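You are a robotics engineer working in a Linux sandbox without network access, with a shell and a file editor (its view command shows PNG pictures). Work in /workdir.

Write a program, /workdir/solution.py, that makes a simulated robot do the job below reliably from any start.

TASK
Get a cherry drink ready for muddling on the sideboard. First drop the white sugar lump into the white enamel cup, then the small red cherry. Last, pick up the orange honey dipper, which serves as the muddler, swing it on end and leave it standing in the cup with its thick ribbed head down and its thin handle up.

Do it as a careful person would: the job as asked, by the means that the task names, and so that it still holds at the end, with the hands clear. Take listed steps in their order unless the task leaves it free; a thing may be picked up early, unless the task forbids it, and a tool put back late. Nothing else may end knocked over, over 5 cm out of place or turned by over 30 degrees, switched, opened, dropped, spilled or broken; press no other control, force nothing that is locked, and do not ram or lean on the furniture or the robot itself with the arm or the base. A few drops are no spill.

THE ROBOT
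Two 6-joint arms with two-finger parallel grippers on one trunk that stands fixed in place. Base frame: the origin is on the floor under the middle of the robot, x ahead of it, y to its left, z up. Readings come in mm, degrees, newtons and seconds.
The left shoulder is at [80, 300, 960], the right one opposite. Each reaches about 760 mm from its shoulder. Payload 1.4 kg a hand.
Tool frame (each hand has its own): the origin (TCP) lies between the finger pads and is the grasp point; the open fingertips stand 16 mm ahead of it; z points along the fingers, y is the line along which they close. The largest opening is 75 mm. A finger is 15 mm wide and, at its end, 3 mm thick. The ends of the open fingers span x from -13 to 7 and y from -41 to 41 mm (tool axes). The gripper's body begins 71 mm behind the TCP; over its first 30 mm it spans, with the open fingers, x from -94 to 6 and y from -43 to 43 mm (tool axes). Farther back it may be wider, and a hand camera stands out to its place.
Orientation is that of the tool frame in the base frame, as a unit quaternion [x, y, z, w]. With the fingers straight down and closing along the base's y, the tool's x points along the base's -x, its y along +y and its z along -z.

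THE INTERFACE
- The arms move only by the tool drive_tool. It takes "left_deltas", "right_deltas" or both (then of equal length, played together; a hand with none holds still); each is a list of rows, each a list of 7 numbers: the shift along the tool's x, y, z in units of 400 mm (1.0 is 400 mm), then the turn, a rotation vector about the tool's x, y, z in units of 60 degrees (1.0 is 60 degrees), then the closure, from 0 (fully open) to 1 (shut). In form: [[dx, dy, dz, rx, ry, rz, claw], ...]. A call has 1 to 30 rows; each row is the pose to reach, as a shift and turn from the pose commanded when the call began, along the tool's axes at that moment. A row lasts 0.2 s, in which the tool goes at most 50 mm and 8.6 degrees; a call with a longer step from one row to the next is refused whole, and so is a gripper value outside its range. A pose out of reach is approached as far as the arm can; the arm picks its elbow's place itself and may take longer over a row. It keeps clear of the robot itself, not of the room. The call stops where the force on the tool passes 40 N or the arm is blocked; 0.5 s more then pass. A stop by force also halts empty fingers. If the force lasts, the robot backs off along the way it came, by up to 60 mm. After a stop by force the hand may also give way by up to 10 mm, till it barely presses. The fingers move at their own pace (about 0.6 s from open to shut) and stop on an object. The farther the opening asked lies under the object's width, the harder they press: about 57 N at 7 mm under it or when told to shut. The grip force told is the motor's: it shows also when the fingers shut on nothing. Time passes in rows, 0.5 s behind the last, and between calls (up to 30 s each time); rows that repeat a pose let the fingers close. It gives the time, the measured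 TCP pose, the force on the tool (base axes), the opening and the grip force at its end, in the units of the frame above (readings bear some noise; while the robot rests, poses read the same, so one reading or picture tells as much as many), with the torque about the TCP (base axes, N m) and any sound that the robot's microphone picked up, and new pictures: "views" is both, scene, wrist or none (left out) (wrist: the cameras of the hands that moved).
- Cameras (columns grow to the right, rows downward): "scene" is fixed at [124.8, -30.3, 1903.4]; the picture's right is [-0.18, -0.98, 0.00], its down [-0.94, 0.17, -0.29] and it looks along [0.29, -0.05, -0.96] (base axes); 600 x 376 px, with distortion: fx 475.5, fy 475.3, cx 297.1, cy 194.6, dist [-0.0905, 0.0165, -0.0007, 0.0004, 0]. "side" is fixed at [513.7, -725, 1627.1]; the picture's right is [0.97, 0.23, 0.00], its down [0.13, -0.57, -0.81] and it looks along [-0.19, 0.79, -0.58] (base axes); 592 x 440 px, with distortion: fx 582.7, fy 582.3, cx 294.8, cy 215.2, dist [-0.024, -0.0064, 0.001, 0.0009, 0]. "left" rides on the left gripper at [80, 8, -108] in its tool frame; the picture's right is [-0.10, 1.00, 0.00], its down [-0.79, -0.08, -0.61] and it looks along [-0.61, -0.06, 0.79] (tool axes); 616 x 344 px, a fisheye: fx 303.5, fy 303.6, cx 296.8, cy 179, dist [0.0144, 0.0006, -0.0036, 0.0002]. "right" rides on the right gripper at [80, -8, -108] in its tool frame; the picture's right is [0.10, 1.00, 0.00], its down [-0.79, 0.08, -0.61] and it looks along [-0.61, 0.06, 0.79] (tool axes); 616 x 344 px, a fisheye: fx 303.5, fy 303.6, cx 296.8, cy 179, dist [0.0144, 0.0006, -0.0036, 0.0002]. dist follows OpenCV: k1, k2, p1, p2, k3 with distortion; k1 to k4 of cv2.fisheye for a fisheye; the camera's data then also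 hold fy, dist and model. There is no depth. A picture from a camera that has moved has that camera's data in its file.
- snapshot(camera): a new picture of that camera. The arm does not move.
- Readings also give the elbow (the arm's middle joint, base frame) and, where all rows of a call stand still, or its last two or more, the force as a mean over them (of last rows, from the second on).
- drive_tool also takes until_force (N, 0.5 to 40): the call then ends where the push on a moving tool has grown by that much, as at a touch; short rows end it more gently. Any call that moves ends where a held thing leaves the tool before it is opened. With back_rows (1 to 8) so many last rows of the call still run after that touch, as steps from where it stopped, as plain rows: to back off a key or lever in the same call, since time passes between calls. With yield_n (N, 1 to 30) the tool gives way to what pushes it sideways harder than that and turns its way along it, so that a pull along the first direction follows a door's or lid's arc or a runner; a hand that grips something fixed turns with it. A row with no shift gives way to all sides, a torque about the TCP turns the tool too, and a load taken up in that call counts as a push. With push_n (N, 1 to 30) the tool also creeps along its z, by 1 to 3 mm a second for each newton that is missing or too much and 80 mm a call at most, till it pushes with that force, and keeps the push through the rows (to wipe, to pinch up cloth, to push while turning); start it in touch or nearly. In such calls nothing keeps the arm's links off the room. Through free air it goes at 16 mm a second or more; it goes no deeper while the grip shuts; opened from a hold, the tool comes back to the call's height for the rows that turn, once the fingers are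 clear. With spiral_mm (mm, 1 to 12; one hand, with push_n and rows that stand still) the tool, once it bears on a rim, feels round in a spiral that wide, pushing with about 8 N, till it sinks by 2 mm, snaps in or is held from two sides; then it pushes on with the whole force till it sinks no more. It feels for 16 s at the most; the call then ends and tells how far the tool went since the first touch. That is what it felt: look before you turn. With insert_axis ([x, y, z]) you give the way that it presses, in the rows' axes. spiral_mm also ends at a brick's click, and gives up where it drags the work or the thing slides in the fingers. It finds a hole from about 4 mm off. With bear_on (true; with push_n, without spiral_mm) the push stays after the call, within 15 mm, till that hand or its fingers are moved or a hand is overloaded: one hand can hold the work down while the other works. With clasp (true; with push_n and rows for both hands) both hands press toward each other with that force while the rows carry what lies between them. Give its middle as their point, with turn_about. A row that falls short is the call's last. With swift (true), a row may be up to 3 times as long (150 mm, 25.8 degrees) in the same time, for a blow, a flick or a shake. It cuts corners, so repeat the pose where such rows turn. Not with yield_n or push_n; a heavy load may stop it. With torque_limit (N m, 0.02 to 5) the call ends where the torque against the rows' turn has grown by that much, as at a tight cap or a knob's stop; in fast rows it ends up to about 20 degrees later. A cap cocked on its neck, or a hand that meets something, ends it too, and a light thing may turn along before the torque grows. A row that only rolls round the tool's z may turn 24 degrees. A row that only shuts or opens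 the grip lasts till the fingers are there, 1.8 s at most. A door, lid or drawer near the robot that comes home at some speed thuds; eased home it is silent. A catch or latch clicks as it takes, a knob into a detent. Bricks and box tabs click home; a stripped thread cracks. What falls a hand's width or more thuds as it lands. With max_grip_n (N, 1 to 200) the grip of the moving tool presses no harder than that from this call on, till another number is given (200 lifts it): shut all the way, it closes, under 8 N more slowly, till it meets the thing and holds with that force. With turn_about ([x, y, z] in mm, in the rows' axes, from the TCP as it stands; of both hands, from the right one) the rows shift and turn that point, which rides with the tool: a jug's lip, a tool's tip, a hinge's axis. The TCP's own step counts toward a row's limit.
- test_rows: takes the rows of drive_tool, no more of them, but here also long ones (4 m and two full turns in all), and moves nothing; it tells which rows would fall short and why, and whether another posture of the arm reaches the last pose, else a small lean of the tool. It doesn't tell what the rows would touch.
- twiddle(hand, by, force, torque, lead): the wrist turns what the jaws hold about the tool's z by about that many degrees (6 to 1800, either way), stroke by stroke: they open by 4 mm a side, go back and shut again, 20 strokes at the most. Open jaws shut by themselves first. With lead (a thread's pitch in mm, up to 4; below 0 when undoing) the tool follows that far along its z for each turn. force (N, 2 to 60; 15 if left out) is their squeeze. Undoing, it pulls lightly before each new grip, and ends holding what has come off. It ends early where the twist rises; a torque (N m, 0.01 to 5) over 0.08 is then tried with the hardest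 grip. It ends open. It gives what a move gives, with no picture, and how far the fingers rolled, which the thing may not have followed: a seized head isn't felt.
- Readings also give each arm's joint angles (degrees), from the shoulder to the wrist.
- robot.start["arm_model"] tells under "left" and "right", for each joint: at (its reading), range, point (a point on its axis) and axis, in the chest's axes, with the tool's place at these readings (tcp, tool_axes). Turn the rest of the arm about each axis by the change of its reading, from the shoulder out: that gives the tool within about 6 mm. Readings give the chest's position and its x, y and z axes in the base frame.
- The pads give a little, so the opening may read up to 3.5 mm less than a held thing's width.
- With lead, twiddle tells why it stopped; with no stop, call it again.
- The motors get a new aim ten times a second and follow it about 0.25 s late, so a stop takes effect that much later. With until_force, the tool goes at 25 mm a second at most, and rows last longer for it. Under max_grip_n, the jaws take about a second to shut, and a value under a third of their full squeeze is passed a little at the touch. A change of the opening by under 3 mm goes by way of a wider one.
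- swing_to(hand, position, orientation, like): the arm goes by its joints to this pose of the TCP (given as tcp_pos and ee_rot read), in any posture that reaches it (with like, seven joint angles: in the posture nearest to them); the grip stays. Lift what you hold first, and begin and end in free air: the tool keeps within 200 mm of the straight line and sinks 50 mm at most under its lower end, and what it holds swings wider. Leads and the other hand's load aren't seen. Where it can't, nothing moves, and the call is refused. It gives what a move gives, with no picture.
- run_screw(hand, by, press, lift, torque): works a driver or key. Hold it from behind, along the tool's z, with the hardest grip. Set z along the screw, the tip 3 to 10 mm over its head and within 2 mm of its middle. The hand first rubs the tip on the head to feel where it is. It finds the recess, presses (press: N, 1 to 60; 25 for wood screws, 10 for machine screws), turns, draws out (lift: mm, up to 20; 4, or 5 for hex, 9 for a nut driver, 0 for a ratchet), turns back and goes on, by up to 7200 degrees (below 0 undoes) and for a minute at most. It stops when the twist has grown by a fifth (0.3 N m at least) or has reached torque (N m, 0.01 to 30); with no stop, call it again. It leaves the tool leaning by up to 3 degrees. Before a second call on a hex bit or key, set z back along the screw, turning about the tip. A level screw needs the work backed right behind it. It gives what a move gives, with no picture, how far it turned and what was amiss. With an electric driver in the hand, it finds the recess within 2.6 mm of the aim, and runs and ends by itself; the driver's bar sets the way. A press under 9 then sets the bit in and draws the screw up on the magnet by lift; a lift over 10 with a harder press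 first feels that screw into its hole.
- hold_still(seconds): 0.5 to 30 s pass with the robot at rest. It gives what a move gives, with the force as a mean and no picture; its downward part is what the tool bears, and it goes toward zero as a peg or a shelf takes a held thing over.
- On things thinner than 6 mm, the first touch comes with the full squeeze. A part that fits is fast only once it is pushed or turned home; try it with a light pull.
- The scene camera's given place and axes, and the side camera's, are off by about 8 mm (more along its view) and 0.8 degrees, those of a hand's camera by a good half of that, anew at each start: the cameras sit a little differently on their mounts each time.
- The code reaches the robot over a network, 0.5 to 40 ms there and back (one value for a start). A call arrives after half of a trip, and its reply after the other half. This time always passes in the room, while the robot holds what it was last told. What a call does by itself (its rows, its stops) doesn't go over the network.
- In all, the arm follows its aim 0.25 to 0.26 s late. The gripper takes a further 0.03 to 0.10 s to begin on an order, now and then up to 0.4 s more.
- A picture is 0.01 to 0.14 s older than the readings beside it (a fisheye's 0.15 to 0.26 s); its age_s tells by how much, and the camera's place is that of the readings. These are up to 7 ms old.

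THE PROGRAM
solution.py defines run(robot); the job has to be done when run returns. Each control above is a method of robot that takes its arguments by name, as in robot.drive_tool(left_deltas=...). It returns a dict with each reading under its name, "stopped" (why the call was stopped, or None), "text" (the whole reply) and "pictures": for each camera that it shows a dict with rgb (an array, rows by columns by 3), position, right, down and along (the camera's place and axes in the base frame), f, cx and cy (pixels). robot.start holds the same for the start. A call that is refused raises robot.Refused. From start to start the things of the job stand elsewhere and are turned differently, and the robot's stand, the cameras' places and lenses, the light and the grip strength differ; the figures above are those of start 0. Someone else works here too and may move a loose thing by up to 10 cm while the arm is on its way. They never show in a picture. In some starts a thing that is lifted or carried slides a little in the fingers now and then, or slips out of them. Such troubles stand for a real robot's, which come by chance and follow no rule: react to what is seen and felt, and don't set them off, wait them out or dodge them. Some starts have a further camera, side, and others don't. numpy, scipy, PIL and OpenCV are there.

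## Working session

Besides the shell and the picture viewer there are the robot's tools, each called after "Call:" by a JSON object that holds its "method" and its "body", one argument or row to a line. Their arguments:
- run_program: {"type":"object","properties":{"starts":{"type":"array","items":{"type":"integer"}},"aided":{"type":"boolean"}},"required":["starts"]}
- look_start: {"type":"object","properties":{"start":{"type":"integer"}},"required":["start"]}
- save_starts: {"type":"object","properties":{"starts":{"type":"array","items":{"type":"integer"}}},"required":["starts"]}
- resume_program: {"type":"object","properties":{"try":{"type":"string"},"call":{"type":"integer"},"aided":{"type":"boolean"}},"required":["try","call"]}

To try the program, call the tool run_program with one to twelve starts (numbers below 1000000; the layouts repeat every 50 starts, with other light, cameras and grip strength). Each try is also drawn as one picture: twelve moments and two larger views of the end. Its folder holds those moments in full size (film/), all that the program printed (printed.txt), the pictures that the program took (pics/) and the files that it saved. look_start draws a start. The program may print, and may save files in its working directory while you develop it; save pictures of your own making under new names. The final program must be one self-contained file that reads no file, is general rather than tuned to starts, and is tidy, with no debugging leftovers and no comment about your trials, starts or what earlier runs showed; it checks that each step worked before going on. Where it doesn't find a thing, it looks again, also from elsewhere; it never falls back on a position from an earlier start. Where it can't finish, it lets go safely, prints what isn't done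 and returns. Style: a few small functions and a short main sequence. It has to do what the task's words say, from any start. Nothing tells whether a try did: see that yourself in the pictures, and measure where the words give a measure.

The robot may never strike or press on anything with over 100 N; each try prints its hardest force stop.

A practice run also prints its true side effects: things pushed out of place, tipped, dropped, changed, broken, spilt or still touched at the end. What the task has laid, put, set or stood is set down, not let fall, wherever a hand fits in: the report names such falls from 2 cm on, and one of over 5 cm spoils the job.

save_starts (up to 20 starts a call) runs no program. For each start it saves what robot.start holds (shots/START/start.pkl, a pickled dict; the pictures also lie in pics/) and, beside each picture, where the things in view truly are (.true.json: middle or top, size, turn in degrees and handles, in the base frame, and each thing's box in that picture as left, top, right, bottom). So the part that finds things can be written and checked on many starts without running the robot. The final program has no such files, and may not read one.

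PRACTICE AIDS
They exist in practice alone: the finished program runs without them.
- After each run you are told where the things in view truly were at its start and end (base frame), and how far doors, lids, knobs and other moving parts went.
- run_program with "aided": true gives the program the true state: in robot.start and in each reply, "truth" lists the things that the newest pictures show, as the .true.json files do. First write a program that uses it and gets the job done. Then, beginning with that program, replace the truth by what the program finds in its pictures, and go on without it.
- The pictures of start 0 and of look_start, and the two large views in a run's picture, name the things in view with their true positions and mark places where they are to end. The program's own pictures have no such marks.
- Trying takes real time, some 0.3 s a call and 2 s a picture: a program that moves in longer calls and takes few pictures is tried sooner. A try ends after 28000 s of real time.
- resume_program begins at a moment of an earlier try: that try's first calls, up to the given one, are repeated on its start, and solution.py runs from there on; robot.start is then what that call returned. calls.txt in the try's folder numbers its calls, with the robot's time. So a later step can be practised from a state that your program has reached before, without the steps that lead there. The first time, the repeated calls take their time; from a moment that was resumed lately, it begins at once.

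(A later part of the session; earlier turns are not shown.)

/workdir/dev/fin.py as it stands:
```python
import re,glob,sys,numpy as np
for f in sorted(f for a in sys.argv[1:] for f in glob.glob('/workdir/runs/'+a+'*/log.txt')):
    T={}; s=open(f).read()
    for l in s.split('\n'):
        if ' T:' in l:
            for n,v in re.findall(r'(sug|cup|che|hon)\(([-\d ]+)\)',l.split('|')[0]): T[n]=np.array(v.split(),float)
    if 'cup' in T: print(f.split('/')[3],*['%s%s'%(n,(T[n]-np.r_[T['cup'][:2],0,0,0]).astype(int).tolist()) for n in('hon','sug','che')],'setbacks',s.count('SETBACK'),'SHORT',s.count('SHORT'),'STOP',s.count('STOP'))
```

Call:
{"method": "run_program", "body": {
  "starts": [103,104,110,127,128,129,130,131,132,133,134,135],
  "aided": true
}}

```text
start 103: the program ran to its end; ended at 182 s after 180 calls; force stops 0; side effects: none; picture: runs/032_start103/film.png
truly, at the start (base frame, mm): sugar lump middle [385.0, 140.0, 896.0], turned 50.0 degrees; enamel cup middle [445.0, 40.0, 925.0], turned 7.0 degrees; cherry middle [532.0, 119.0, 900.0], turned 45.0 degrees; honey dipper middle [454.0, -194.0, 906.0], turned 80.0 degrees; boiled potato middle [436.0, -340.0, 913.0], turned 72.0 degrees; boiled potato dish middle [496.0, -340.0, 902.0], turned -90.0 degrees; boiled potato middle [496.0, -340.0, 913.0], turned 99.0 degrees; right sideboard drawer middle [488.0, -320.0, 774.0], slid to 0.0 (shut 0.0, open 256.0); left sideboard drawer middle [488.0, 220.0, 774.0], slid to 0.0 (shut 0.0, open 256.0); boiled potato middle [556.0, -340.0, 913.0], turned 81.0 degrees; ricer saucer middle [513.0, -490.0, 910.0], turned -90.0 degrees; potato ricer middle [529.0, -490.0, 983.0], turned -90.0 degrees
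truly, at the end (base frame, mm): sugar lump middle [420.0, -28.0, 900.0], turned 3.0 degrees; enamel cup middle [418.0, -17.0, 925.0], turned 6.0 degrees; cherry middle [421.0, 1.0, 902.0], turned -39.0 degrees; honey dipper middle [419.0, -27.0, 956.0], turned 158.0 degrees; boiled potato middle [436.0, -340.0, 913.0], turned 72.0 degrees; boiled potato middle [496.0, -340.0, 913.0], turned 99.0 degrees; boiled potato dish middle [496.0, -340.0, 902.0], turned -90.0 degrees; boiled potato middle [556.0, -340.0, 913.0], turned 81.0 degrees; left sideboard drawer middle [488.0, 220.0, 774.0], slid to 0.0 (shut 0.0, open 256.0); right sideboard drawer middle [488.0, -320.0, 774.0], slid to 0.0 (shut 0.0, open 256.0); ricer saucer middle [513.0, -490.0, 910.0], turned -90.0 degrees; potato ricer middle [529.0, -490.0, 983.0], turned -90.0 degrees
truly, parts that move: right sideboard drawer slides from 0 (shut) to 256 (open) mm: 0 at the start, 0 to 0 on the way, 0 at the end; left sideboard drawer slides from 0 (shut) to 256 (open) mm: 0 at the start, 0 to 0 on the way, 0 at the end; potato ricer lever turns from 0 (shut) to 98 (open) degrees: 98 at the start, 98 to 98 on the way, 98 at the end; bay leaf drawer slides from 0 (shut) to 98 (open) mm: 0 at the start, 0 to 0 on the way, 0 at the end; nutmeg drawer slides from 0 (shut) to 98 (open) mm: 0 at the start, 0 to 0 on the way, 0 at the end; vanilla drawer slides from 0 (shut) to 98 (open) mm: 0 at the start, 0 to 0 on the way, 0 at the end; star anise drawer slides from 0 (shut) to 98 (open) mm: 0 at the start, 0 to 0 on the way, 0 at the end; cinnamon drawer slides from 0 (shut) to 98 (open) mm: 0 at the start, 0 to 0 on the way, 0 at the end

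start 104: the program ran to its end; ended at 231 s after 230 calls; force stops 0; side effects: none; picture: runs/032_start104/film.png
truly, at the start (base frame, mm): sugar lump middle [433.0, 185.0, 896.0], turned 124.0 degrees; enamel cup middle [591.0, 80.0, 925.0], turned -114.0 degrees; cherry middle [533.0, 260.0, 900.0], turned 127.0 degrees; honey dipper middle [643.0, -32.0, 906.0], turned 8.0 degrees; boiled potato middle [436.0, -290.0, 913.0], turned 72.0 degrees; boiled potato dish middle [496.0, -290.0, 902.0], turned -90.0 degrees; boiled potato middle [496.0, -290.0, 913.0], turned 99.0 degrees; right sideboard drawer middle [488.0, -270.0, 774.0], slid to 0.0 (shut 0.0, open 256.0); left sideboard drawer middle [488.0, 270.0, 774.0], slid to 0.0 (shut 0.0, open 256.0); boiled potato middle [556.0, -290.0, 913.0], turned 81.0 degrees; ricer saucer middle [513.0, -440.0, 910.0], turned -90.0 degrees; potato ricer middle [529.0, -440.0, 983.0], turned -90.0 degrees
truly, at the end (base frame, mm): sugar lump middle [607.0, 75.0, 900.0], turned 69.0 degrees; enamel cup middle [594.0, 80.0, 925.0], turned -115.0 degrees; cherry middle [577.0, 78.0, 904.0], turned -82.0 degrees; honey dipper middle [604.0, 78.0, 956.0], turned 102.0 degrees; boiled potato middle [436.0, -290.0, 913.0], turned 72.0 degrees; boiled potato middle [496.0, -290.0, 913.0], turned 99.0 degrees; boiled potato dish middle [496.0, -290.0, 902.0], turned -90.0 degrees; boiled potato middle [556.0, -290.0, 913.0], turned 81.0 degrees; left sideboard drawer middle [488.0, 270.0, 774.0], slid to 0.0 (shut 0.0, open 256.0); ricer saucer middle [513.0, -440.0, 910.0], turned -90.0 degrees; right sideboard drawer middle [488.0, -270.0, 774.0], slid to 0.0 (shut 0.0, open 256.0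); potato ricer middle [529.0, -440.0, 983.0], turned -90.0 degrees; potato ricer lever middle [621.0, -440.0, 1211.0], turned to 98.0 degrees (shut 0.0, open 98.0)
truly, parts that move: right sideboard drawer slides from 0 (shut) to 256 (open) mm: 0 at the start, 0 to 0 on the way, 0 at the end; left sideboard drawer slides from 0 (shut) to 256 (open) mm: 0 at the start, 0 to 0 on the way, 0 at the end; potato ricer lever turns from 0 (shut) to 98 (open) degrees: 98 at the start, 98 to 98 on the way, 98 at the end; bay leaf drawer slides from 0 (shut) to 98 (open) mm: 0 at the start, 0 to 0 on the way, 0 at the end; nutmeg drawer slides from 0 (shut) to 98 (open) mm: 0 at the start, 0 to 0 on the way, 0 at the end; vanilla drawer slides from 0 (shut) to 98 (open) mm: 0 at the start, 0 to 0 on the way, 0 at the end; star anise drawer slides from 0 (shut) to 98 (open) mm: 0 at the start, 0 to 0 on the way, 0 at the end; cinnamon drawer slides from 0 (shut) to 98 (open) mm: 0 at the start, 0 to 0 on the way, 0 at the end

start 110: the program ran to its end; ended at 248 s after 251 calls; force stops 0; side effects: none; picture: runs/032_start110/film.png
truly, at the start (base frame, mm): sugar lump middle [386.0, 160.0, 896.0], turned 116.0 degrees; enamel cup middle [583.0, 18.0, 925.0], turned -64.0 degrees; cherry middle [483.0, 107.0, 900.0], turned -72.0 degrees; honey dipper middle [604.0, -93.0, 906.0], turned 40.0 degrees; boiled potato middle [436.0, -340.0, 913.0], turned 72.0 degrees; boiled potato dish middle [496.0, -340.0, 902.0], turned -90.0 degrees; boiled potato middle [496.0, -340.0, 913.0], turned 99.0 degrees; right sideboard drawer middle [488.0, -320.0, 774.0], slid to 0.0 (shut 0.0, open 256.0); left sideboard drawer middle [488.0, 220.0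, 774.0], slid to 0.0 (shut 0.0, open 256.0); boiled potato middle [556.0, -340.0, 913.0], turned 81.0 degrees; ricer saucer middle [513.0, -490.0, 910.0], turned -90.0 degrees; potato ricer middle [529.0, -490.0, 983.0], turned -90.0 degrees
truly, at the end (base frame, mm): sugar lump middle [583.0, 27.0, 900.0], turned -46.0 degrees; enamel cup middle [591.0, 15.0, 925.0], turned -65.0 degrees; cherry middle [579.0, 0.0, 906.0], turned -7.0 degrees; honey dipper middle [607.0, 20.0, 959.0], turned 26.0 degrees; boiled potato middle [436.0, -340.0, 913.0], turned 72.0 degrees; boiled potato middle [496.0, -340.0, 913.0], turned 99.0 degrees; boiled potato dish middle [496.0, -340.0, 902.0], turned -90.0 degrees; boiled potato middle [556.0, -340.0, 913.0], turned 81.0 degrees; left sideboard drawer middle [488.0, 220.0, 774.0], slid to 0.0 (shut 0.0, open 256.0); right sideboard drawer middle [488.0, -320.0, 774.0], slid to 0.0 (shut 0.0, open 256.0); ricer saucer middle [513.0, -490.0, 910.0], turned -90.0 degrees; potato ricer middle [529.0, -490.0, 983.0], turned -90.0 degrees; potato ricer lever middle [621.0, -490.0, 1211.0], turned to 98.0 degrees (shut 0.0, open 98.0)
truly, parts that move: right sideboard drawer slides from 0 (shut) to 256 (open) mm: 0 at the start, 0 to 0 on the way, 0 at the end; left sideboard drawer slides from 0 (shut) to 256 (open) mm: 0 at the start, 0 to 0 on the way, 0 at the end; potato ricer lever turns from 0 (shut) to 98 (open) degrees: 98 at the start, 98 to 98 on the way, 98 at the end; bay leaf drawer slides from 0 (shut) to 98 (open) mm: 0 at the start, 0 to 0 on the way, 0 at the end; nutmeg drawer slides from 0 (shut) to 98 (open) mm: 0 at the start, 0 to 0 on the way, 0 at the end; vanilla drawer slides from 0 (shut) to 98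 (open) mm: 0 at the start, 0 to 0 on the way, 0 at the end; star anise drawer slides from 0 (shut) to 98 (open) mm: 0 at the start, 0 to 0 on the way, 0 at the end; cinnamon drawer slides from 0 (shut) to 98 (open) mm: 0 at the start, 0 to 0 on the way, 0 at the end
Trying again: the honey dipper is not where it was.

start 127: the program ran to its end; ended at 293 s after 292 calls; force stops 0; side effects: none; picture: runs/032_start127/film.png
truly, at the start (base frame, mm): sugar lump middle [511.0, 159.0, 896.0], turned 11.0 degrees; enamel cup middle [596.0, 98.0, 925.0], turned -70.0 degrees; cherry middle [400.0, 211.0, 900.0], turned 32.0 degrees; honey dipper middle [591.0, -115.0, 906.0], turned -18.0 degrees; boiled potato middle [436.0, -290.0, 913.0], turned 72.0 degrees; boiled potato dish middle [496.0, -290.0, 902.0], turned -90.0 degrees; boiled potato middle [496.0, -290.0, 913.0], turned 99.0 degrees; right sideboard drawer middle [488.0, -270.0, 774.0], slid to 0.0 (shut 0.0, open 256.0); left sideboard drawer middle [488.0, 270.0, 774.0], slid to 0.0 (shut 0.0, open 256.0); ricer saucer middle [513.0, -440.0, 910.0], turned -90.0 degrees; boiled potato middle [556.0, -290.0, 913.0], turned 81.0 degrees; potato ricer middle [529.0, -440.0, 983.0], turned -90.0 degrees
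truly, at the end (base frame, mm): sugar lump middle [603.0, 94.0, 900.0], turned 64.0 degrees; enamel cup middle [595.0, 97.0, 925.0], turned -70.0 degrees; cherry middle [588.0, 116.0, 905.0], turned 48.0 degrees; honey dipper middle [590.0, 84.0, 956.0], turned -116.0 degrees; boiled potato middle [436.0, -290.0, 913.0], turned 72.0 degrees; boiled potato middle [496.0, -290.0, 913.0], turned 99.0 degrees; boiled potato dish middle [496.0, -290.0, 902.0], turned -90.0 degrees; boiled potato middle [556.0, -290.0, 913.0], turned 81.0 degrees; left sideboard drawer middle [488.0, 270.0, 774.0], slid to 0.0 (shut 0.0, open 256.0); ricer saucer middle [513.0, -440.0, 910.0], turned -90.0 degrees; potato ricer middle [529.0, -440.0, 983.0], turned -90.0 degrees; right sideboard drawer middle [488.0, -270.0, 774.0], slid to 0.0 (shut 0.0, open 256.0); potato ricer lever middle [621.0, -440.0, 1211.0], turned to 98.0 degrees (shut 0.0, open 98.0)
truly, parts that move: right sideboard drawer slides from 0 (shut) to 256 (open) mm: 0 at the start, 0 to 0 on the way, 0 at the end; left sideboard drawer slides from 0 (shut) to 256 (open) mm: 0 at the start, 0 to 0 on the way, 0 at the end; potato ricer lever turns from 0 (shut) to 98 (open) degrees: 98 at the start, 98 to 98 on the way, 98 at the end; bay leaf drawer slides from 0 (shut) to 98 (open) mm: 0 at the start, 0 to 0 on the way, 0 at the end; nutmeg drawer slides from 0 (shut) to 98 (open) mm: 0 at the start, 0 to 0 on the way, 0 at the end; vanilla drawer slides from 0 (shut) to 98 (open) mm: 0 at the start, 0 to 0 on the way, 0 at the end; star anise drawer slides from 0 (shut) to 98 (open) mm: 0 at the start, 0 to 0 on the way, 0 at the end; cinnamon drawer slides from 0 (shut) to 98 (open) mm: 0 at the start, 0 to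 0 on the way, 0 at the end

start 128: the program ran to its end; ended at 231 s after 233 calls; force stops 0; side effects: none; picture: runs/032_start128/film.png
truly, at the start (base frame, mm): sugar lump middle [524.0, 255.0, 896.0], turned -153.0 degrees; enamel cup middle [532.0, 57.0, 925.0], turned 74.0 degrees; cherry middle [491.0, 202.0, 900.0], turned -84.0 degrees; honey dipper middle [433.0, -216.0, 906.0], turned -144.0 degrees; boiled potato middle [436.0, -340.0, 913.0], turned 72.0 degrees; boiled potato dish middle [496.0, -340.0, 902.0], turned -90.0 degrees; boiled potato middle [496.0, -340.0, 913.0], turned 99.0 degrees; right sideboard drawer middle [488.0, -320.0, 774.0], slid to 0.0 (shut 0.0, open 256.0); left sideboard drawer middle [488.0, 220.0, 774.0], slid to 0.0 (shut 0.0, open 256.0); boiled potato middle [556.0, -340.0, 913.0], turned 81.0 degrees; ricer saucer middle [513.0, -490.0, 910.0], turned -90.0 degrees; potato ricer middle [529.0, -490.0, 983.0], turned -90.0 degrees
truly, at the end (base frame, mm): sugar lump middle [554.0, 55.0, 900.0], turned 148.0 degrees; enamel cup middle [540.0, 65.0, 925.0], turned 70.0 degrees; cherry middle [525.0, 55.0, 905.0], turned -125.0 degrees; honey dipper middle [552.0, 73.0, 958.0], turned 32.0 degrees; boiled potato middle [436.0, -340.0, 913.0], turned 72.0 degrees; boiled potato middle [496.0, -340.0, 913.0], turned 99.0 degrees; boiled potato dish middle [496.0, -340.0, 902.0], turned -90.0 degrees; boiled potato middle [556.0, -340.0, 913.0], turned 81.0 degrees; left sideboard drawer middle [488.0, 220.0, 774.0], slid to 0.0 (shut 0.0, open 256.0); right sideboard drawer middle [488.0, -320.0, 774.0], slid to 0.0 (shut 0.0, open 256.0); ricer saucer middle [513.0, -490.0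, 910.0], turned -90.0 degrees; potato ricer middle [529.0, -490.0, 983.0], turned -90.0 degrees
truly, parts that move: right sideboard drawer slides from 0 (shut) to 256 (open) mm: 0 at the start, 0 to 0 on the way, 0 at the end; left sideboard drawer slides from 0 (shut) to 256 (open) mm: 0 at the start, 0 to 0 on the way, 0 at the end; potato ricer lever turns from 0 (shut) to 98 (open) degrees: 98 at the start, 98 to 98 on the way, 98 at the end; bay leaf drawer slides from 0 (shut) to 98 (open) mm: 0 at the start, 0 to 0 on the way, 0 at the end; nutmeg drawer slides from 0 (shut) to 98 (open) mm: 0 at the start, 0 to 0 on the way, 0 at the end; vanilla drawer slides from 0 (shut) to 98 (open) mm: 0 at the start, 0 to 0 on the way, 0 at the end; star anise drawer slides from 0 (shut) to 98 (open) mm: 0 at the start, 0 to 0 on the way, 0 at the end; cinnamon drawer slides from 0 (shut) to 98 (open) mm: 0 at the start, 0 to 0 on the way, 0 at the end

start 129: the program ran to its end; ended at 187 s after 191 calls; force stops 0; side effects: none; picture: runs/032_start129/film.png
truly, at the start (base frame, mm): sugar lump middle [474.0, 155.0, 896.0], turned -82.0 degrees; enamel cup middle [633.0, 25.0, 925.0], turned 12.0 degrees; cherry middle [612.0, 292.0, 900.0], turned -6.0 degrees; honey dipper middle [514.0, -89.0, 906.0], turned -36.0 degrees; boiled potato middle [486.0, -340.0, 913.0], turned 72.0 degrees; boiled potato dish middle [546.0, -340.0, 902.0], turned -90.0 degrees; boiled potato middle [546.0, -340.0, 913.0], turned 99.0 degrees; right sideboard drawer middle [538.0, -320.0, 774.0], slid to 0.0 (shut 0.0, open 256.0); left sideboard drawer middle [538.0, 220.0, 774.0], slid to 0.0 (shut 0.0, open 256.0); boiled potato middle [606.0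, -340.0, 913.0], turned 81.0 degrees; ricer saucer middle [563.0, -490.0, 910.0], turned -90.0 degrees; potato ricer middle [579.0, -490.0, 983.0], turned -90.0 degrees
truly, at the end (base frame, mm): sugar lump middle [647.0, 23.0, 903.0], turned 79.0 degrees; enamel cup middle [633.0, 28.0, 925.0], turned 11.0 degrees; cherry middle [634.0, 9.0, 905.0], turned 63.0 degrees; honey dipper middle [630.0, 44.0, 961.0], turned 127.0 degrees; boiled potato middle [486.0, -340.0, 913.0], turned 72.0 degrees; boiled potato middle [546.0, -340.0, 913.0], turned 99.0 degrees; boiled potato dish middle [546.0, -340.0, 902.0], turned -90.0 degrees; boiled potato middle [606.0, -340.0, 913.0], turned 81.0 degrees; left sideboard drawer middle [538.0, 220.0, 774.0], slid to 0.0 (shut 0.0, open 256.0); right sideboard drawer middle [538.0, -320.0, 774.0], slid to 0.0 (shut 0.0, open 256.0); ricer saucer middle [563.0, -490.0, 910.0], turned -90.0 degrees; potato ricer middle [579.0, -490.0, 983.0], turned -90.0 degrees
truly, parts that move: right sideboard drawer slides from 0 (shut) to 256 (open) mm: 0 at the start, 0 to 0 on the way, 0 at the end; left sideboard drawer slides from 0 (shut) to 256 (open) mm: 0 at the start, 0 to 0 on the way, 0 at the end; bay leaf drawer slides from 0 (shut) to 98 (open) mm: 0 at the start, 0 to 0 on the way, 0 at the end; potato ricer lever turns from 0 (shut) to 98 (open) degrees: 98 at the start, 98 to 98 on the way, 98 at the end; star anise drawer slides from 0 (shut) to 98 (open) mm: 0 at the start, 0 to 0 on the way, 0 at the end; vanilla drawer slides from 0 (shut) to 98 (open) mm: 0 at the start, 0 to 0 on the way, 0 at the end; nutmeg drawer slides from 0 (shut) to 98 (open) mm: 0 at the start, 0 to 0 on the way, 0 at the end; cinnamon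 drawer slides from 0 (shut) to 98 (open) mm: 0 at the start, 0 to 0 on the way, 0 at the end

start 130: the program ran to its end; ended at 186 s after 190 calls; force stops 0; side effects: none; picture: runs/032_start130/film.png
truly, at the start (base frame, mm): sugar lump middle [426.0, -17.0, 896.0], turned -162.0 degrees; enamel cup middle [636.0, -3.0, 925.0], turned -60.0 degrees; cherry middle [663.0, 176.0, 900.0], turned -14.0 degrees; honey dipper middle [408.0, -196.0, 906.0], turned -107.0 degrees; boiled potato middle [436.0, -390.0, 913.0], turned 72.0 degrees; boiled potato dish middle [496.0, -390.0, 902.0], turned -90.0 degrees; boiled potato middle [496.0, -390.0, 913.0], turned 99.0 degrees; right sideboard drawer middle [488.0, -370.0, 774.0], slid to 0.0 (shut 0.0, open 256.0); left sideboard drawer middle [488.0, 170.0, 774.0], slid to 0.0 (shut 0.0, open 256.0); boiled potato middle [556.0, -390.0, 913.0], turned 81.0 degrees; ricer saucer middle [513.0, -540.0, 910.0], turned -90.0 degrees; potato ricer middle [529.0, -540.0, 983.0], turned -90.0 degrees
truly, at the end (base frame, mm): sugar lump middle [629.0, 6.0, 900.0], turned -111.0 degrees; enamel cup middle [637.0, -3.0, 925.0], turned -60.0 degrees; cherry middle [648.0, -14.0, 904.0], turned 62.0 degrees; honey dipper middle [636.0, 7.0, 956.0], turned 41.0 degrees; boiled potato middle [436.0, -390.0, 913.0], turned 72.0 degrees; boiled potato middle [496.0, -390.0, 913.0], turned 99.0 degrees; boiled potato dish middle [496.0, -390.0, 902.0], turned -90.0 degrees; boiled potato middle [556.0, -390.0, 913.0], turned 81.0 degrees; left sideboard drawer middle [488.0, 170.0, 774.0], slid to 0.0 (shut 0.0, open 256.0); right sideboard drawer middle [488.0, -370.0, 774.0], slid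 to 0.0 (shut 0.0, open 256.0); ricer saucer middle [513.0, -540.0, 910.0], turned -90.0 degrees; potato ricer middle [529.0, -540.0, 983.0], turned -90.0 degrees
truly, parts that move: right sideboard drawer slides from 0 (shut) to 256 (open) mm: 0 at the start, 0 to 0 on the way, 0 at the end; left sideboard drawer slides from 0 (shut) to 256 (open) mm: 0 at the start, 0 to 0 on the way, 0 at the end; potato ricer lever turns from 0 (shut) to 98 (open) degrees: 98 at the start, 98 to 98 on the way, 98 at the end; bay leaf drawer slides from 0 (shut) to 98 (open) mm: 0 at the start, 0 to 0 on the way, 0 at the end; star anise drawer slides from 0 (shut) to 98 (open) mm: 0 at the start, 0 to 0 on the way, 0 at the end; vanilla drawer slides from 0 (shut) to 98 (open) mm: 0 at the start, 0 to 0 on the way, 0 at the end; cinnamon drawer slides from 0 (shut) to 98 (open) mm: 0 at the start, 0 to 0 on the way, 0 at the end; nutmeg drawer slides from 0 (shut) to 98 (open) mm: 0 at the start, 0 to 0 on the way, 0 at the end

start 131: the program ran to its end; ended at 201 s after 209 calls; force stops 0; side effects: none; picture: runs/032_start131/film.png
truly, at the start (base frame, mm): sugar lump middle [384.0, 143.0, 896.0], turned 22.0 degrees; enamel cup middle [458.0, 35.0, 925.0], turned 46.0 degrees; cherry middle [498.0, 292.0, 900.0], turned 8.0 degrees; honey dipper middle [580.0, -10.0, 906.0], turned 95.0 degrees; boiled potato middle [436.0, -340.0, 913.0], turned 72.0 degrees; boiled potato dish middle [496.0, -340.0, 902.0], turned -90.0 degrees; boiled potato middle [496.0, -340.0, 913.0], turned 99.0 degrees; right sideboard drawer middle [488.0, -320.0, 774.0], slid to 0.0 (shut 0.0, open 256.0); left sideboard drawer middle [488.0, 220.0, 774.0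], slid to 0.0 (shut 0.0, open 256.0); boiled potato middle [556.0, -340.0, 913.0], turned 81.0 degrees; ricer saucer middle [513.0, -490.0, 910.0], turned -90.0 degrees; potato ricer middle [529.0, -490.0, 983.0], turned -90.0 degrees
truly, at the end (base frame, mm): sugar lump middle [475.0, 19.0, 900.0], turned 50.0 degrees; enamel cup middle [469.0, 30.0, 925.0], turned 46.0 degrees; cherry middle [450.0, 37.0, 904.0], turned -123.0 degrees; honey dipper middle [475.0, 22.0, 956.0], turned 64.0 degrees; boiled potato middle [436.0, -340.0, 913.0], turned 72.0 degrees; boiled potato middle [496.0, -340.0, 913.0], turned 99.0 degrees; boiled potato dish middle [496.0, -340.0, 902.0], turned -90.0 degrees; boiled potato middle [556.0, -340.0, 913.0], turned 81.0 degrees; left sideboard drawer middle [488.0, 220.0, 774.0], slid to 0.0 (shut 0.0, open 256.0); right sideboard drawer middle [488.0, -320.0, 774.0], slid to 0.0 (shut 0.0, open 256.0); ricer saucer middle [513.0, -490.0, 910.0], turned -90.0 degrees; potato ricer middle [529.0, -490.0, 983.0], turned -90.0 degrees
truly, parts that move: right sideboard drawer slides from 0 (shut) to 256 (open) mm: 0 at the start, 0 to 0 on the way, 0 at the end; left sideboard drawer slides from 0 (shut) to 256 (open) mm: 0 at the start, 0 to 0 on the way, 0 at the end; potato ricer lever turns from 0 (shut) to 98 (open) degrees: 98 at the start, 98 to 98 on the way, 98 at the end; bay leaf drawer slides from 0 (shut) to 98 (open) mm: 0 at the start, 0 to 0 on the way, 0 at the end; nutmeg drawer slides from 0 (shut) to 98 (open) mm: 0 at the start, 0 to 0 on the way, 0 at the end; star anise drawer slides from 0 (shut) to 98 (open) mm: 0 at the start, 0 to 0 on the way, 0 at the end; vanilla drawer slides from 0 (shut) to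 98 (open) mm: 0 at the start, 0 to 0 on the way, 0 at the end; cinnamon drawer slides from 0 (shut) to 98 (open) mm: 0 at the start, 0 to 0 on the way, 0 at the end
Trying again: the honey dipper has slipped out.

start 132: the program ran to its end; ended at 241 s after 239 calls; force stops 0; side effects: none; picture: runs/032_start132/film.png
truly, at the start (base frame, mm): sugar lump middle [643.0, 125.0, 896.0], turned 127.0 degrees; enamel cup middle [645.0, -65.0, 925.0], turned -149.0 degrees; cherry middle [601.0, 84.0, 900.0], turned 173.0 degrees; honey dipper middle [559.0, -160.0, 906.0], turned 18.0 degrees; boiled potato middle [486.0, -340.0, 913.0], turned 72.0 degrees; boiled potato dish middle [546.0, -340.0, 902.0], turned -90.0 degrees; boiled potato middle [546.0, -340.0, 913.0], turned 99.0 degrees; right sideboard drawer middle [538.0, -320.0, 774.0], slid to 0.0 (shut 0.0, open 256.0); left sideboard drawer middle [538.0, 220.0, 774.0], slid to 0.0 (shut 0.0, open 256.0); boiled potato middle [606.0, -340.0, 913.0], turned 81.0 degrees; ricer saucer middle [563.0, -490.0, 910.0], turned -90.0 degrees; potato ricer middle [579.0, -490.0, 983.0], turned -90.0 degrees
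truly, at the end (base frame, mm): sugar lump middle [650.0, -62.0, 900.0], turned -165.0 degrees; enamel cup middle [646.0, -67.0, 925.0], turned -149.0 degrees; cherry middle [629.0, -64.0, 904.0], turned 173.0 degrees; honey dipper middle [656.0, -71.0, 956.0], turned -37.0 degrees; boiled potato middle [486.0, -340.0, 913.0], turned 72.0 degrees; boiled potato middle [546.0, -340.0, 913.0], turned 99.0 degrees; boiled potato dish middle [546.0, -340.0, 902.0], turned -90.0 degrees; boiled potato middle [606.0, -340.0, 913.0], turned 81.0 degrees; right sideboard drawer middle [538.0, -320.0, 774.0], slid to 0.0 (shut 0.0, open 256.0); ricer saucer middle [563.0, -490.0, 910.0], turned -90.0 degrees; left sideboard drawer middle [538.0, 220.0, 774.0], slid to 0.0 (shut 0.0, open 256.0); potato ricer middle [579.0, -490.0, 983.0], turned -90.0 degrees
truly, parts that move: right sideboard drawer slides from 0 (shut) to 256 (open) mm: 0 at the start, 0 to 0 on the way, 0 at the end; left sideboard drawer slides from 0 (shut) to 256 (open) mm: 0 at the start, 0 to 0 on the way, 0 at the end; bay leaf drawer slides from 0 (shut) to 98 (open) mm: 0 at the start, 0 to 0 on the way, 0 at the end; potato ricer lever turns from 0 (shut) to 98 (open) degrees: 98 at the start, 98 to 98 on the way, 98 at the end; vanilla drawer slides from 0 (shut) to 98 (open) mm: 0 at the start, 0 to 0 on the way, 0 at the end; star anise drawer slides from 0 (shut) to 98 (open) mm: 0 at the start, 0 to 0 on the way, 0 at the end; nutmeg drawer slides from 0 (shut) to 98 (open) mm: 0 at the start, 0 to 0 on the way, 0 at the end; cinnamon drawer slides from 0 (shut) to 98 (open) mm: 0 at the start, 0 to 0 on the way, 0 at the end

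start 133: the program ran to its end; ended at 251 s after 253 calls; force stops 0; side effects: none; picture: runs/032_start133/film.png
truly, at the start (base frame, mm): sugar lump middle [453.0, 134.0, 896.0], turned 114.0 degrees; enamel cup middle [629.0, -38.0, 925.0], turned 55.0 degrees; cherry middle [622.0, 246.0, 900.0], turned -131.0 degrees; honey dipper middle [608.0, -151.0, 906.0], turned -154.0 degrees; boiled potato middle [436.0, -340.0, 913.0], turned 72.0 degrees; boiled potato dish middle [496.0, -340.0, 902.0], turned -90.0 degrees; boiled potato middle [496.0, -340.0, 913.0], turned 99.0 degrees; right sideboard drawer middle [488.0, -320.0, 774.0], slid to 0.0 (shut 0.0, open 256.0); left sideboard drawer middle [488.0, 220.0, 774.0], slid to 0.0 (shut 0.0, open 256.0); boiled potato middle [556.0, -340.0, 913.0], turned 81.0 degrees; ricer saucer middle [513.0, -490.0, 910.0], turned -90.0 degrees; potato ricer middle [529.0, -490.0, 983.0], turned -90.0 degrees
truly, at the end (base frame, mm): sugar lump middle [648.0, -29.0, 900.0], turned 31.0 degrees; enamel cup middle [640.0, -33.0, 925.0], turned 55.0 degrees; cherry middle [625.0, -39.0, 902.0], turned 16.0 degrees; honey dipper middle [650.0, -34.0, 956.0], turned -97.0 degrees; boiled potato middle [436.0, -340.0, 913.0], turned 72.0 degrees; boiled potato middle [496.0, -340.0, 913.0], turned 99.0 degrees; boiled potato dish middle [496.0, -340.0, 902.0], turned -90.0 degrees; boiled potato middle [556.0, -340.0, 913.0], turned 81.0 degrees; left sideboard drawer middle [488.0, 220.0, 774.0], slid to 0.0 (shut 0.0, open 256.0); right sideboard drawer middle [488.0, -320.0, 774.0], slid to 0.0 (shut 0.0, open 256.0); ricer saucer middle [513.0, -490.0, 910.0], turned -90.0 degrees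; potato ricer middle [529.0, -490.0, 983.0], turned -90.0 degrees; potato ricer lever middle [621.0, -490.0, 1211.0], turned to 98.0 degrees (shut 0.0, open 98.0)
truly, parts that move: right sideboard drawer slides from 0 (shut) to 256 (open) mm: 0 at the start, 0 to 0 on the way, 0 at the end; left sideboard drawer slides from 0 (shut) to 256 (open) mm: 0 at the start, 0 to 0 on the way, 0 at the end; potato ricer lever turns from 0 (shut) to 98 (open) degrees: 98 at the start, 98 to 98 on the way, 98 at the end; bay leaf drawer slides from 0 (shut) to 98 (open) mm: 0 at the start, 0 to 0 on the way, 0 at the end; nutmeg drawer slides from 0 (shut) to 98 (open) mm: 0 at the start, 0 to 0 on the way, 0 at the end; vanilla drawer slides from 0 (shut) to 98 (open) mm: 0 at the start, 0 to 0 on the way, 0 at the end; star anise drawer slides from 0 (shut) to 98 (open) mm: 0 at the start, 0 to 0 on the way, 0 at the end; cinnamon drawer slides from 0 (shut) to 98 (open) mm: 0 at the start, 0 to 0 on the way, 0 at the end
Trying again: the honey dipper is not where it was.

start 134: the program ran to its end; ended at 238 s after 240 calls; force stops 0; side effects: none; picture: runs/032_start134/film.png
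truly, at the start (base frame, mm): sugar lump middle [588.0, 174.0, 896.0], turned 19.0 degrees; enamel cup middle [614.0, 4.0, 925.0], turned 25.0 degrees; cherry middle [658.0, 157.0, 900.0], turned 4.0 degrees; honey dipper middle [403.0, -229.0, 906.0], turned 167.0 degrees; boiled potato middle [436.0, -340.0, 913.0], turned 72.0 degrees; boiled potato dish middle [496.0, -340.0, 902.0], turned -90.0 degrees; boiled potato middle [496.0, -340.0, 913.0], turned 99.0 degrees; right sideboard drawer middle [488.0, -320.0, 774.0], slid to 0.0 (shut 0.0, open 256.0); left sideboard drawer middle [488.0, 220.0, 774.0], slid to 0.0 (shut 0.0, open 256.0); boiled potato middle [556.0, -340.0, 913.0], turned 81.0 degrees; ricer saucer middle [513.0, -490.0, 910.0], turned -90.0 degrees; potato ricer middle [529.0, -490.0, 983.0], turned -90.0 degrees
truly, at the end (base frame, mm): sugar lump middle [608.0, -9.0, 900.0], turned 139.0 degrees; enamel cup middle [613.0, 4.0, 925.0], turned 25.0 degrees; cherry middle [628.0, 12.0, 904.0], turned -178.0 degrees; honey dipper middle [597.0, 6.0, 958.0], turned 175.0 degrees; boiled potato middle [436.0, -340.0, 913.0], turned 72.0 degrees; boiled potato middle [496.0, -340.0, 913.0], turned 99.0 degrees; boiled potato dish middle [496.0, -340.0, 902.0], turned -90.0 degrees; boiled potato middle [556.0, -340.0, 913.0], turned 81.0 degrees; left sideboard drawer middle [488.0, 220.0, 774.0], slid to 0.0 (shut 0.0, open 256.0); right sideboard drawer middle [488.0, -320.0, 774.0], slid to 0.0 (shut 0.0, open 256.0); ricer saucer middle [513.0, -490.0, 910.0], turned -90.0 degrees; potato ricer middle [529.0, -490.0, 983.0], turned -90.0 degrees; potato ricer lever middle [621.0, -490.0, 1211.0], turned to 98.0 degrees (shut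 0.0, open 98.0)
truly, parts that move: right sideboard drawer slides from 0 (shut) to 256 (open) mm: 0 at the start, 0 to 0 on the way, 0 at the end; left sideboard drawer slides from 0 (shut) to 256 (open) mm: 0 at the start, 0 to 0 on the way, 0 at the end; potato ricer lever turns from 0 (shut) to 98 (open) degrees: 98 at the start, 98 to 98 on the way, 98 at the end; bay leaf drawer slides from 0 (shut) to 98 (open) mm: 0 at the start, 0 to 0 on the way, 0 at the end; nutmeg drawer slides from 0 (shut) to 98 (open) mm: 0 at the start, 0 to 0 on the way, 0 at the end; vanilla drawer slides from 0 (shut) to 98 (open) mm: 0 at the start, 0 to 0 on the way, 0 at the end; star anise drawer slides from 0 (shut) to 98 (open) mm: 0 at the start, 0 to 0 on the way, 0 at the end; cinnamon drawer slides from 0 (shut) to 98 (open) mm: 0 at the start, 0 to 0 on the way, 0 at the end
Trying again: the sugar lump is not where it was.

start 135: the program ran to its end; ended at 187 s after 195 calls; force stops 0; side effects: none; picture: runs/032_start135/film.png
truly, at the start (base frame, mm): sugar lump middle [496.0, 207.0, 896.0], turned 1.0 degrees; enamel cup middle [449.0, 73.0, 925.0], turned -146.0 degrees; cherry middle [567.0, 109.0, 900.0], turned 10.0 degrees; honey dipper middle [527.0, -209.0, 906.0], turned 58.0 degrees; boiled potato middle [436.0, -340.0, 913.0], turned 72.0 degrees; boiled potato dish middle [496.0, -340.0, 902.0], turned -90.0 degrees; boiled potato middle [496.0, -340.0, 913.0], turned 99.0 degrees; right sideboard drawer middle [488.0, -320.0, 774.0], slid to 0.0 (shut 0.0, open 256.0); left sideboard drawer middle [488.0, 220.0, 774.0], slid to 0.0 (shut 0.0, open 256.0); boiled potato middle [556.0, -340.0, 913.0], turned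 81.0 degrees; ricer saucer middle [513.0, -490.0, 910.0], turned -90.0 degrees; potato ricer middle [529.0, -490.0, 983.0], turned -90.0 degrees
truly, at the end (base frame, mm): sugar lump middle [471.0, 67.0, 900.0], turned -18.0 degrees; enamel cup middle [455.0, 70.0, 925.0], turned -144.0 degrees; cherry middle [446.0, 79.0, 902.0], turned -42.0 degrees; honey dipper middle [464.0, 63.0, 956.0], turned -170.0 degrees; boiled potato middle [436.0, -340.0, 913.0], turned 72.0 degrees; boiled potato middle [496.0, -340.0, 913.0], turned 99.0 degrees; boiled potato dish middle [496.0, -340.0, 902.0], turned -90.0 degrees; boiled potato middle [556.0, -340.0, 913.0], turned 81.0 degrees; left sideboard drawer middle [488.0, 220.0, 774.0], slid to 0.0 (shut 0.0, open 256.0); right sideboard drawer middle [488.0, -320.0, 774.0], slid to 0.0 (shut 0.0, open 256.0); ricer saucer middle [513.0, -490.0, 910.0], turned -90.0 degrees; potato ricer middle [529.0, -490.0, 983.0], turned -90.0 degrees
truly, parts that move: right sideboard drawer slides from 0 (shut) to 256 (open) mm: 0 at the start, 0 to 0 on the way, 0 at the end; left sideboard drawer slides from 0 (shut) to 256 (open) mm: 0 at the start, 0 to 0 on the way, 0 at the end; potato ricer lever turns from 0 (shut) to 98 (open) degrees: 98 at the start, 98 to 98 on the way, 98 at the end; bay leaf drawer slides from 0 (shut) to 98 (open) mm: 0 at the start, 0 to 0 on the way, 0 at the end; nutmeg drawer slides from 0 (shut) to 98 (open) mm: 0 at the start, 0 to 0 on the way, 0 at the end; vanilla drawer slides from 0 (shut) to 98 (open) mm: 0 at the start, 0 to 0 on the way, 0 at the end; star anise drawer slides from 0 (shut) to 98 (open) mm: 0 at the start, 0 to 0 on the way, 0 at the end; cinnamon drawer slides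 from 0 (shut) to 98 (open) mm: 0 at the start, 0 to 0 on the way, 0 at the end
```

```bash
cd /workdir && python3 dev/fin.py 032 2>&1 | tail -30
```

```text
032_start103 hon[1, -10, 956, 90, 906] sug[2, -11, 900, 0, 894] che[3, 18, 902, 134, 884] setbacks 0 SHORT 1 STOP 0
032_start104 hon[10, -2, 956, 90, 906] sug[13, -5, 900, 0, 894] che[-17, -2, 904, 20, 889] setbacks 0 SHORT 1 STOP 0
032_start110 hon[16, 5, 959, 80, 906] sug[-8, 12, 900, 0, 894] che[-12, -15, 906, 66, 891] setbacks 1 SHORT 2 STOP 0
032_start127 hon[-5, -13, 956, 95, 903] sug[8, -3, 900, 0, 894] che[-7, 19, 905, 72, 886] setbacks 0 SHORT 1 STOP 0
032_start128 hon[12, 8, 958, 74, 905] sug[14, -10, 900, 0, 894] che[-15, -10, 905, 40, 887] setbacks 0 SHORT 1 STOP 0
032_start129 hon[-3, 16, 961, 94, 909] sug[14, -5, 903, 90, 894] che[1, -19, 905, 114, 888] setbacks 0 SHORT 0 STOP 0
032_start130 hon[-1, 10, 956, 90, 906] sug[-8, 9, 900, 0, 894] che[11, -11, 904, 20, 889] setbacks 0 SHORT 2 STOP 0
032_start131 hon[6, -8, 956, 90, 906] sug[6, -11, 900, 0, 894] che[-19, 7, 904, 124, 887] setbacks 1 SHORT 0 STOP 0
032_start132 hon[10, -4, 956, 90, 906] sug[4, 5, 900, 0, 894] che[-17, 3, 904, 43, 887] setbacks 0 SHORT 4 STOP 0
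032_start133 hon[10, -1, 956, 90, 906] sug[8, 4, 900, 0, 894] che[-15, -6, 902, 137, 884] setbacks 1 SHORT 0 STOP 0
032_start134 hon[-16, 2, 958, 106, 905] sug[-5, -13, 900, 180, 894] che[15, 8, 904, 13, 890] setbacks 1 SHORT 1 STOP 0
032_start135 hon[9, -7, 956, 90, 906] sug[16, -3, 900, 0, 894] che[-9, 9, 902, 135, 884] setbacks 0 SHORT 1 STOP 0
```

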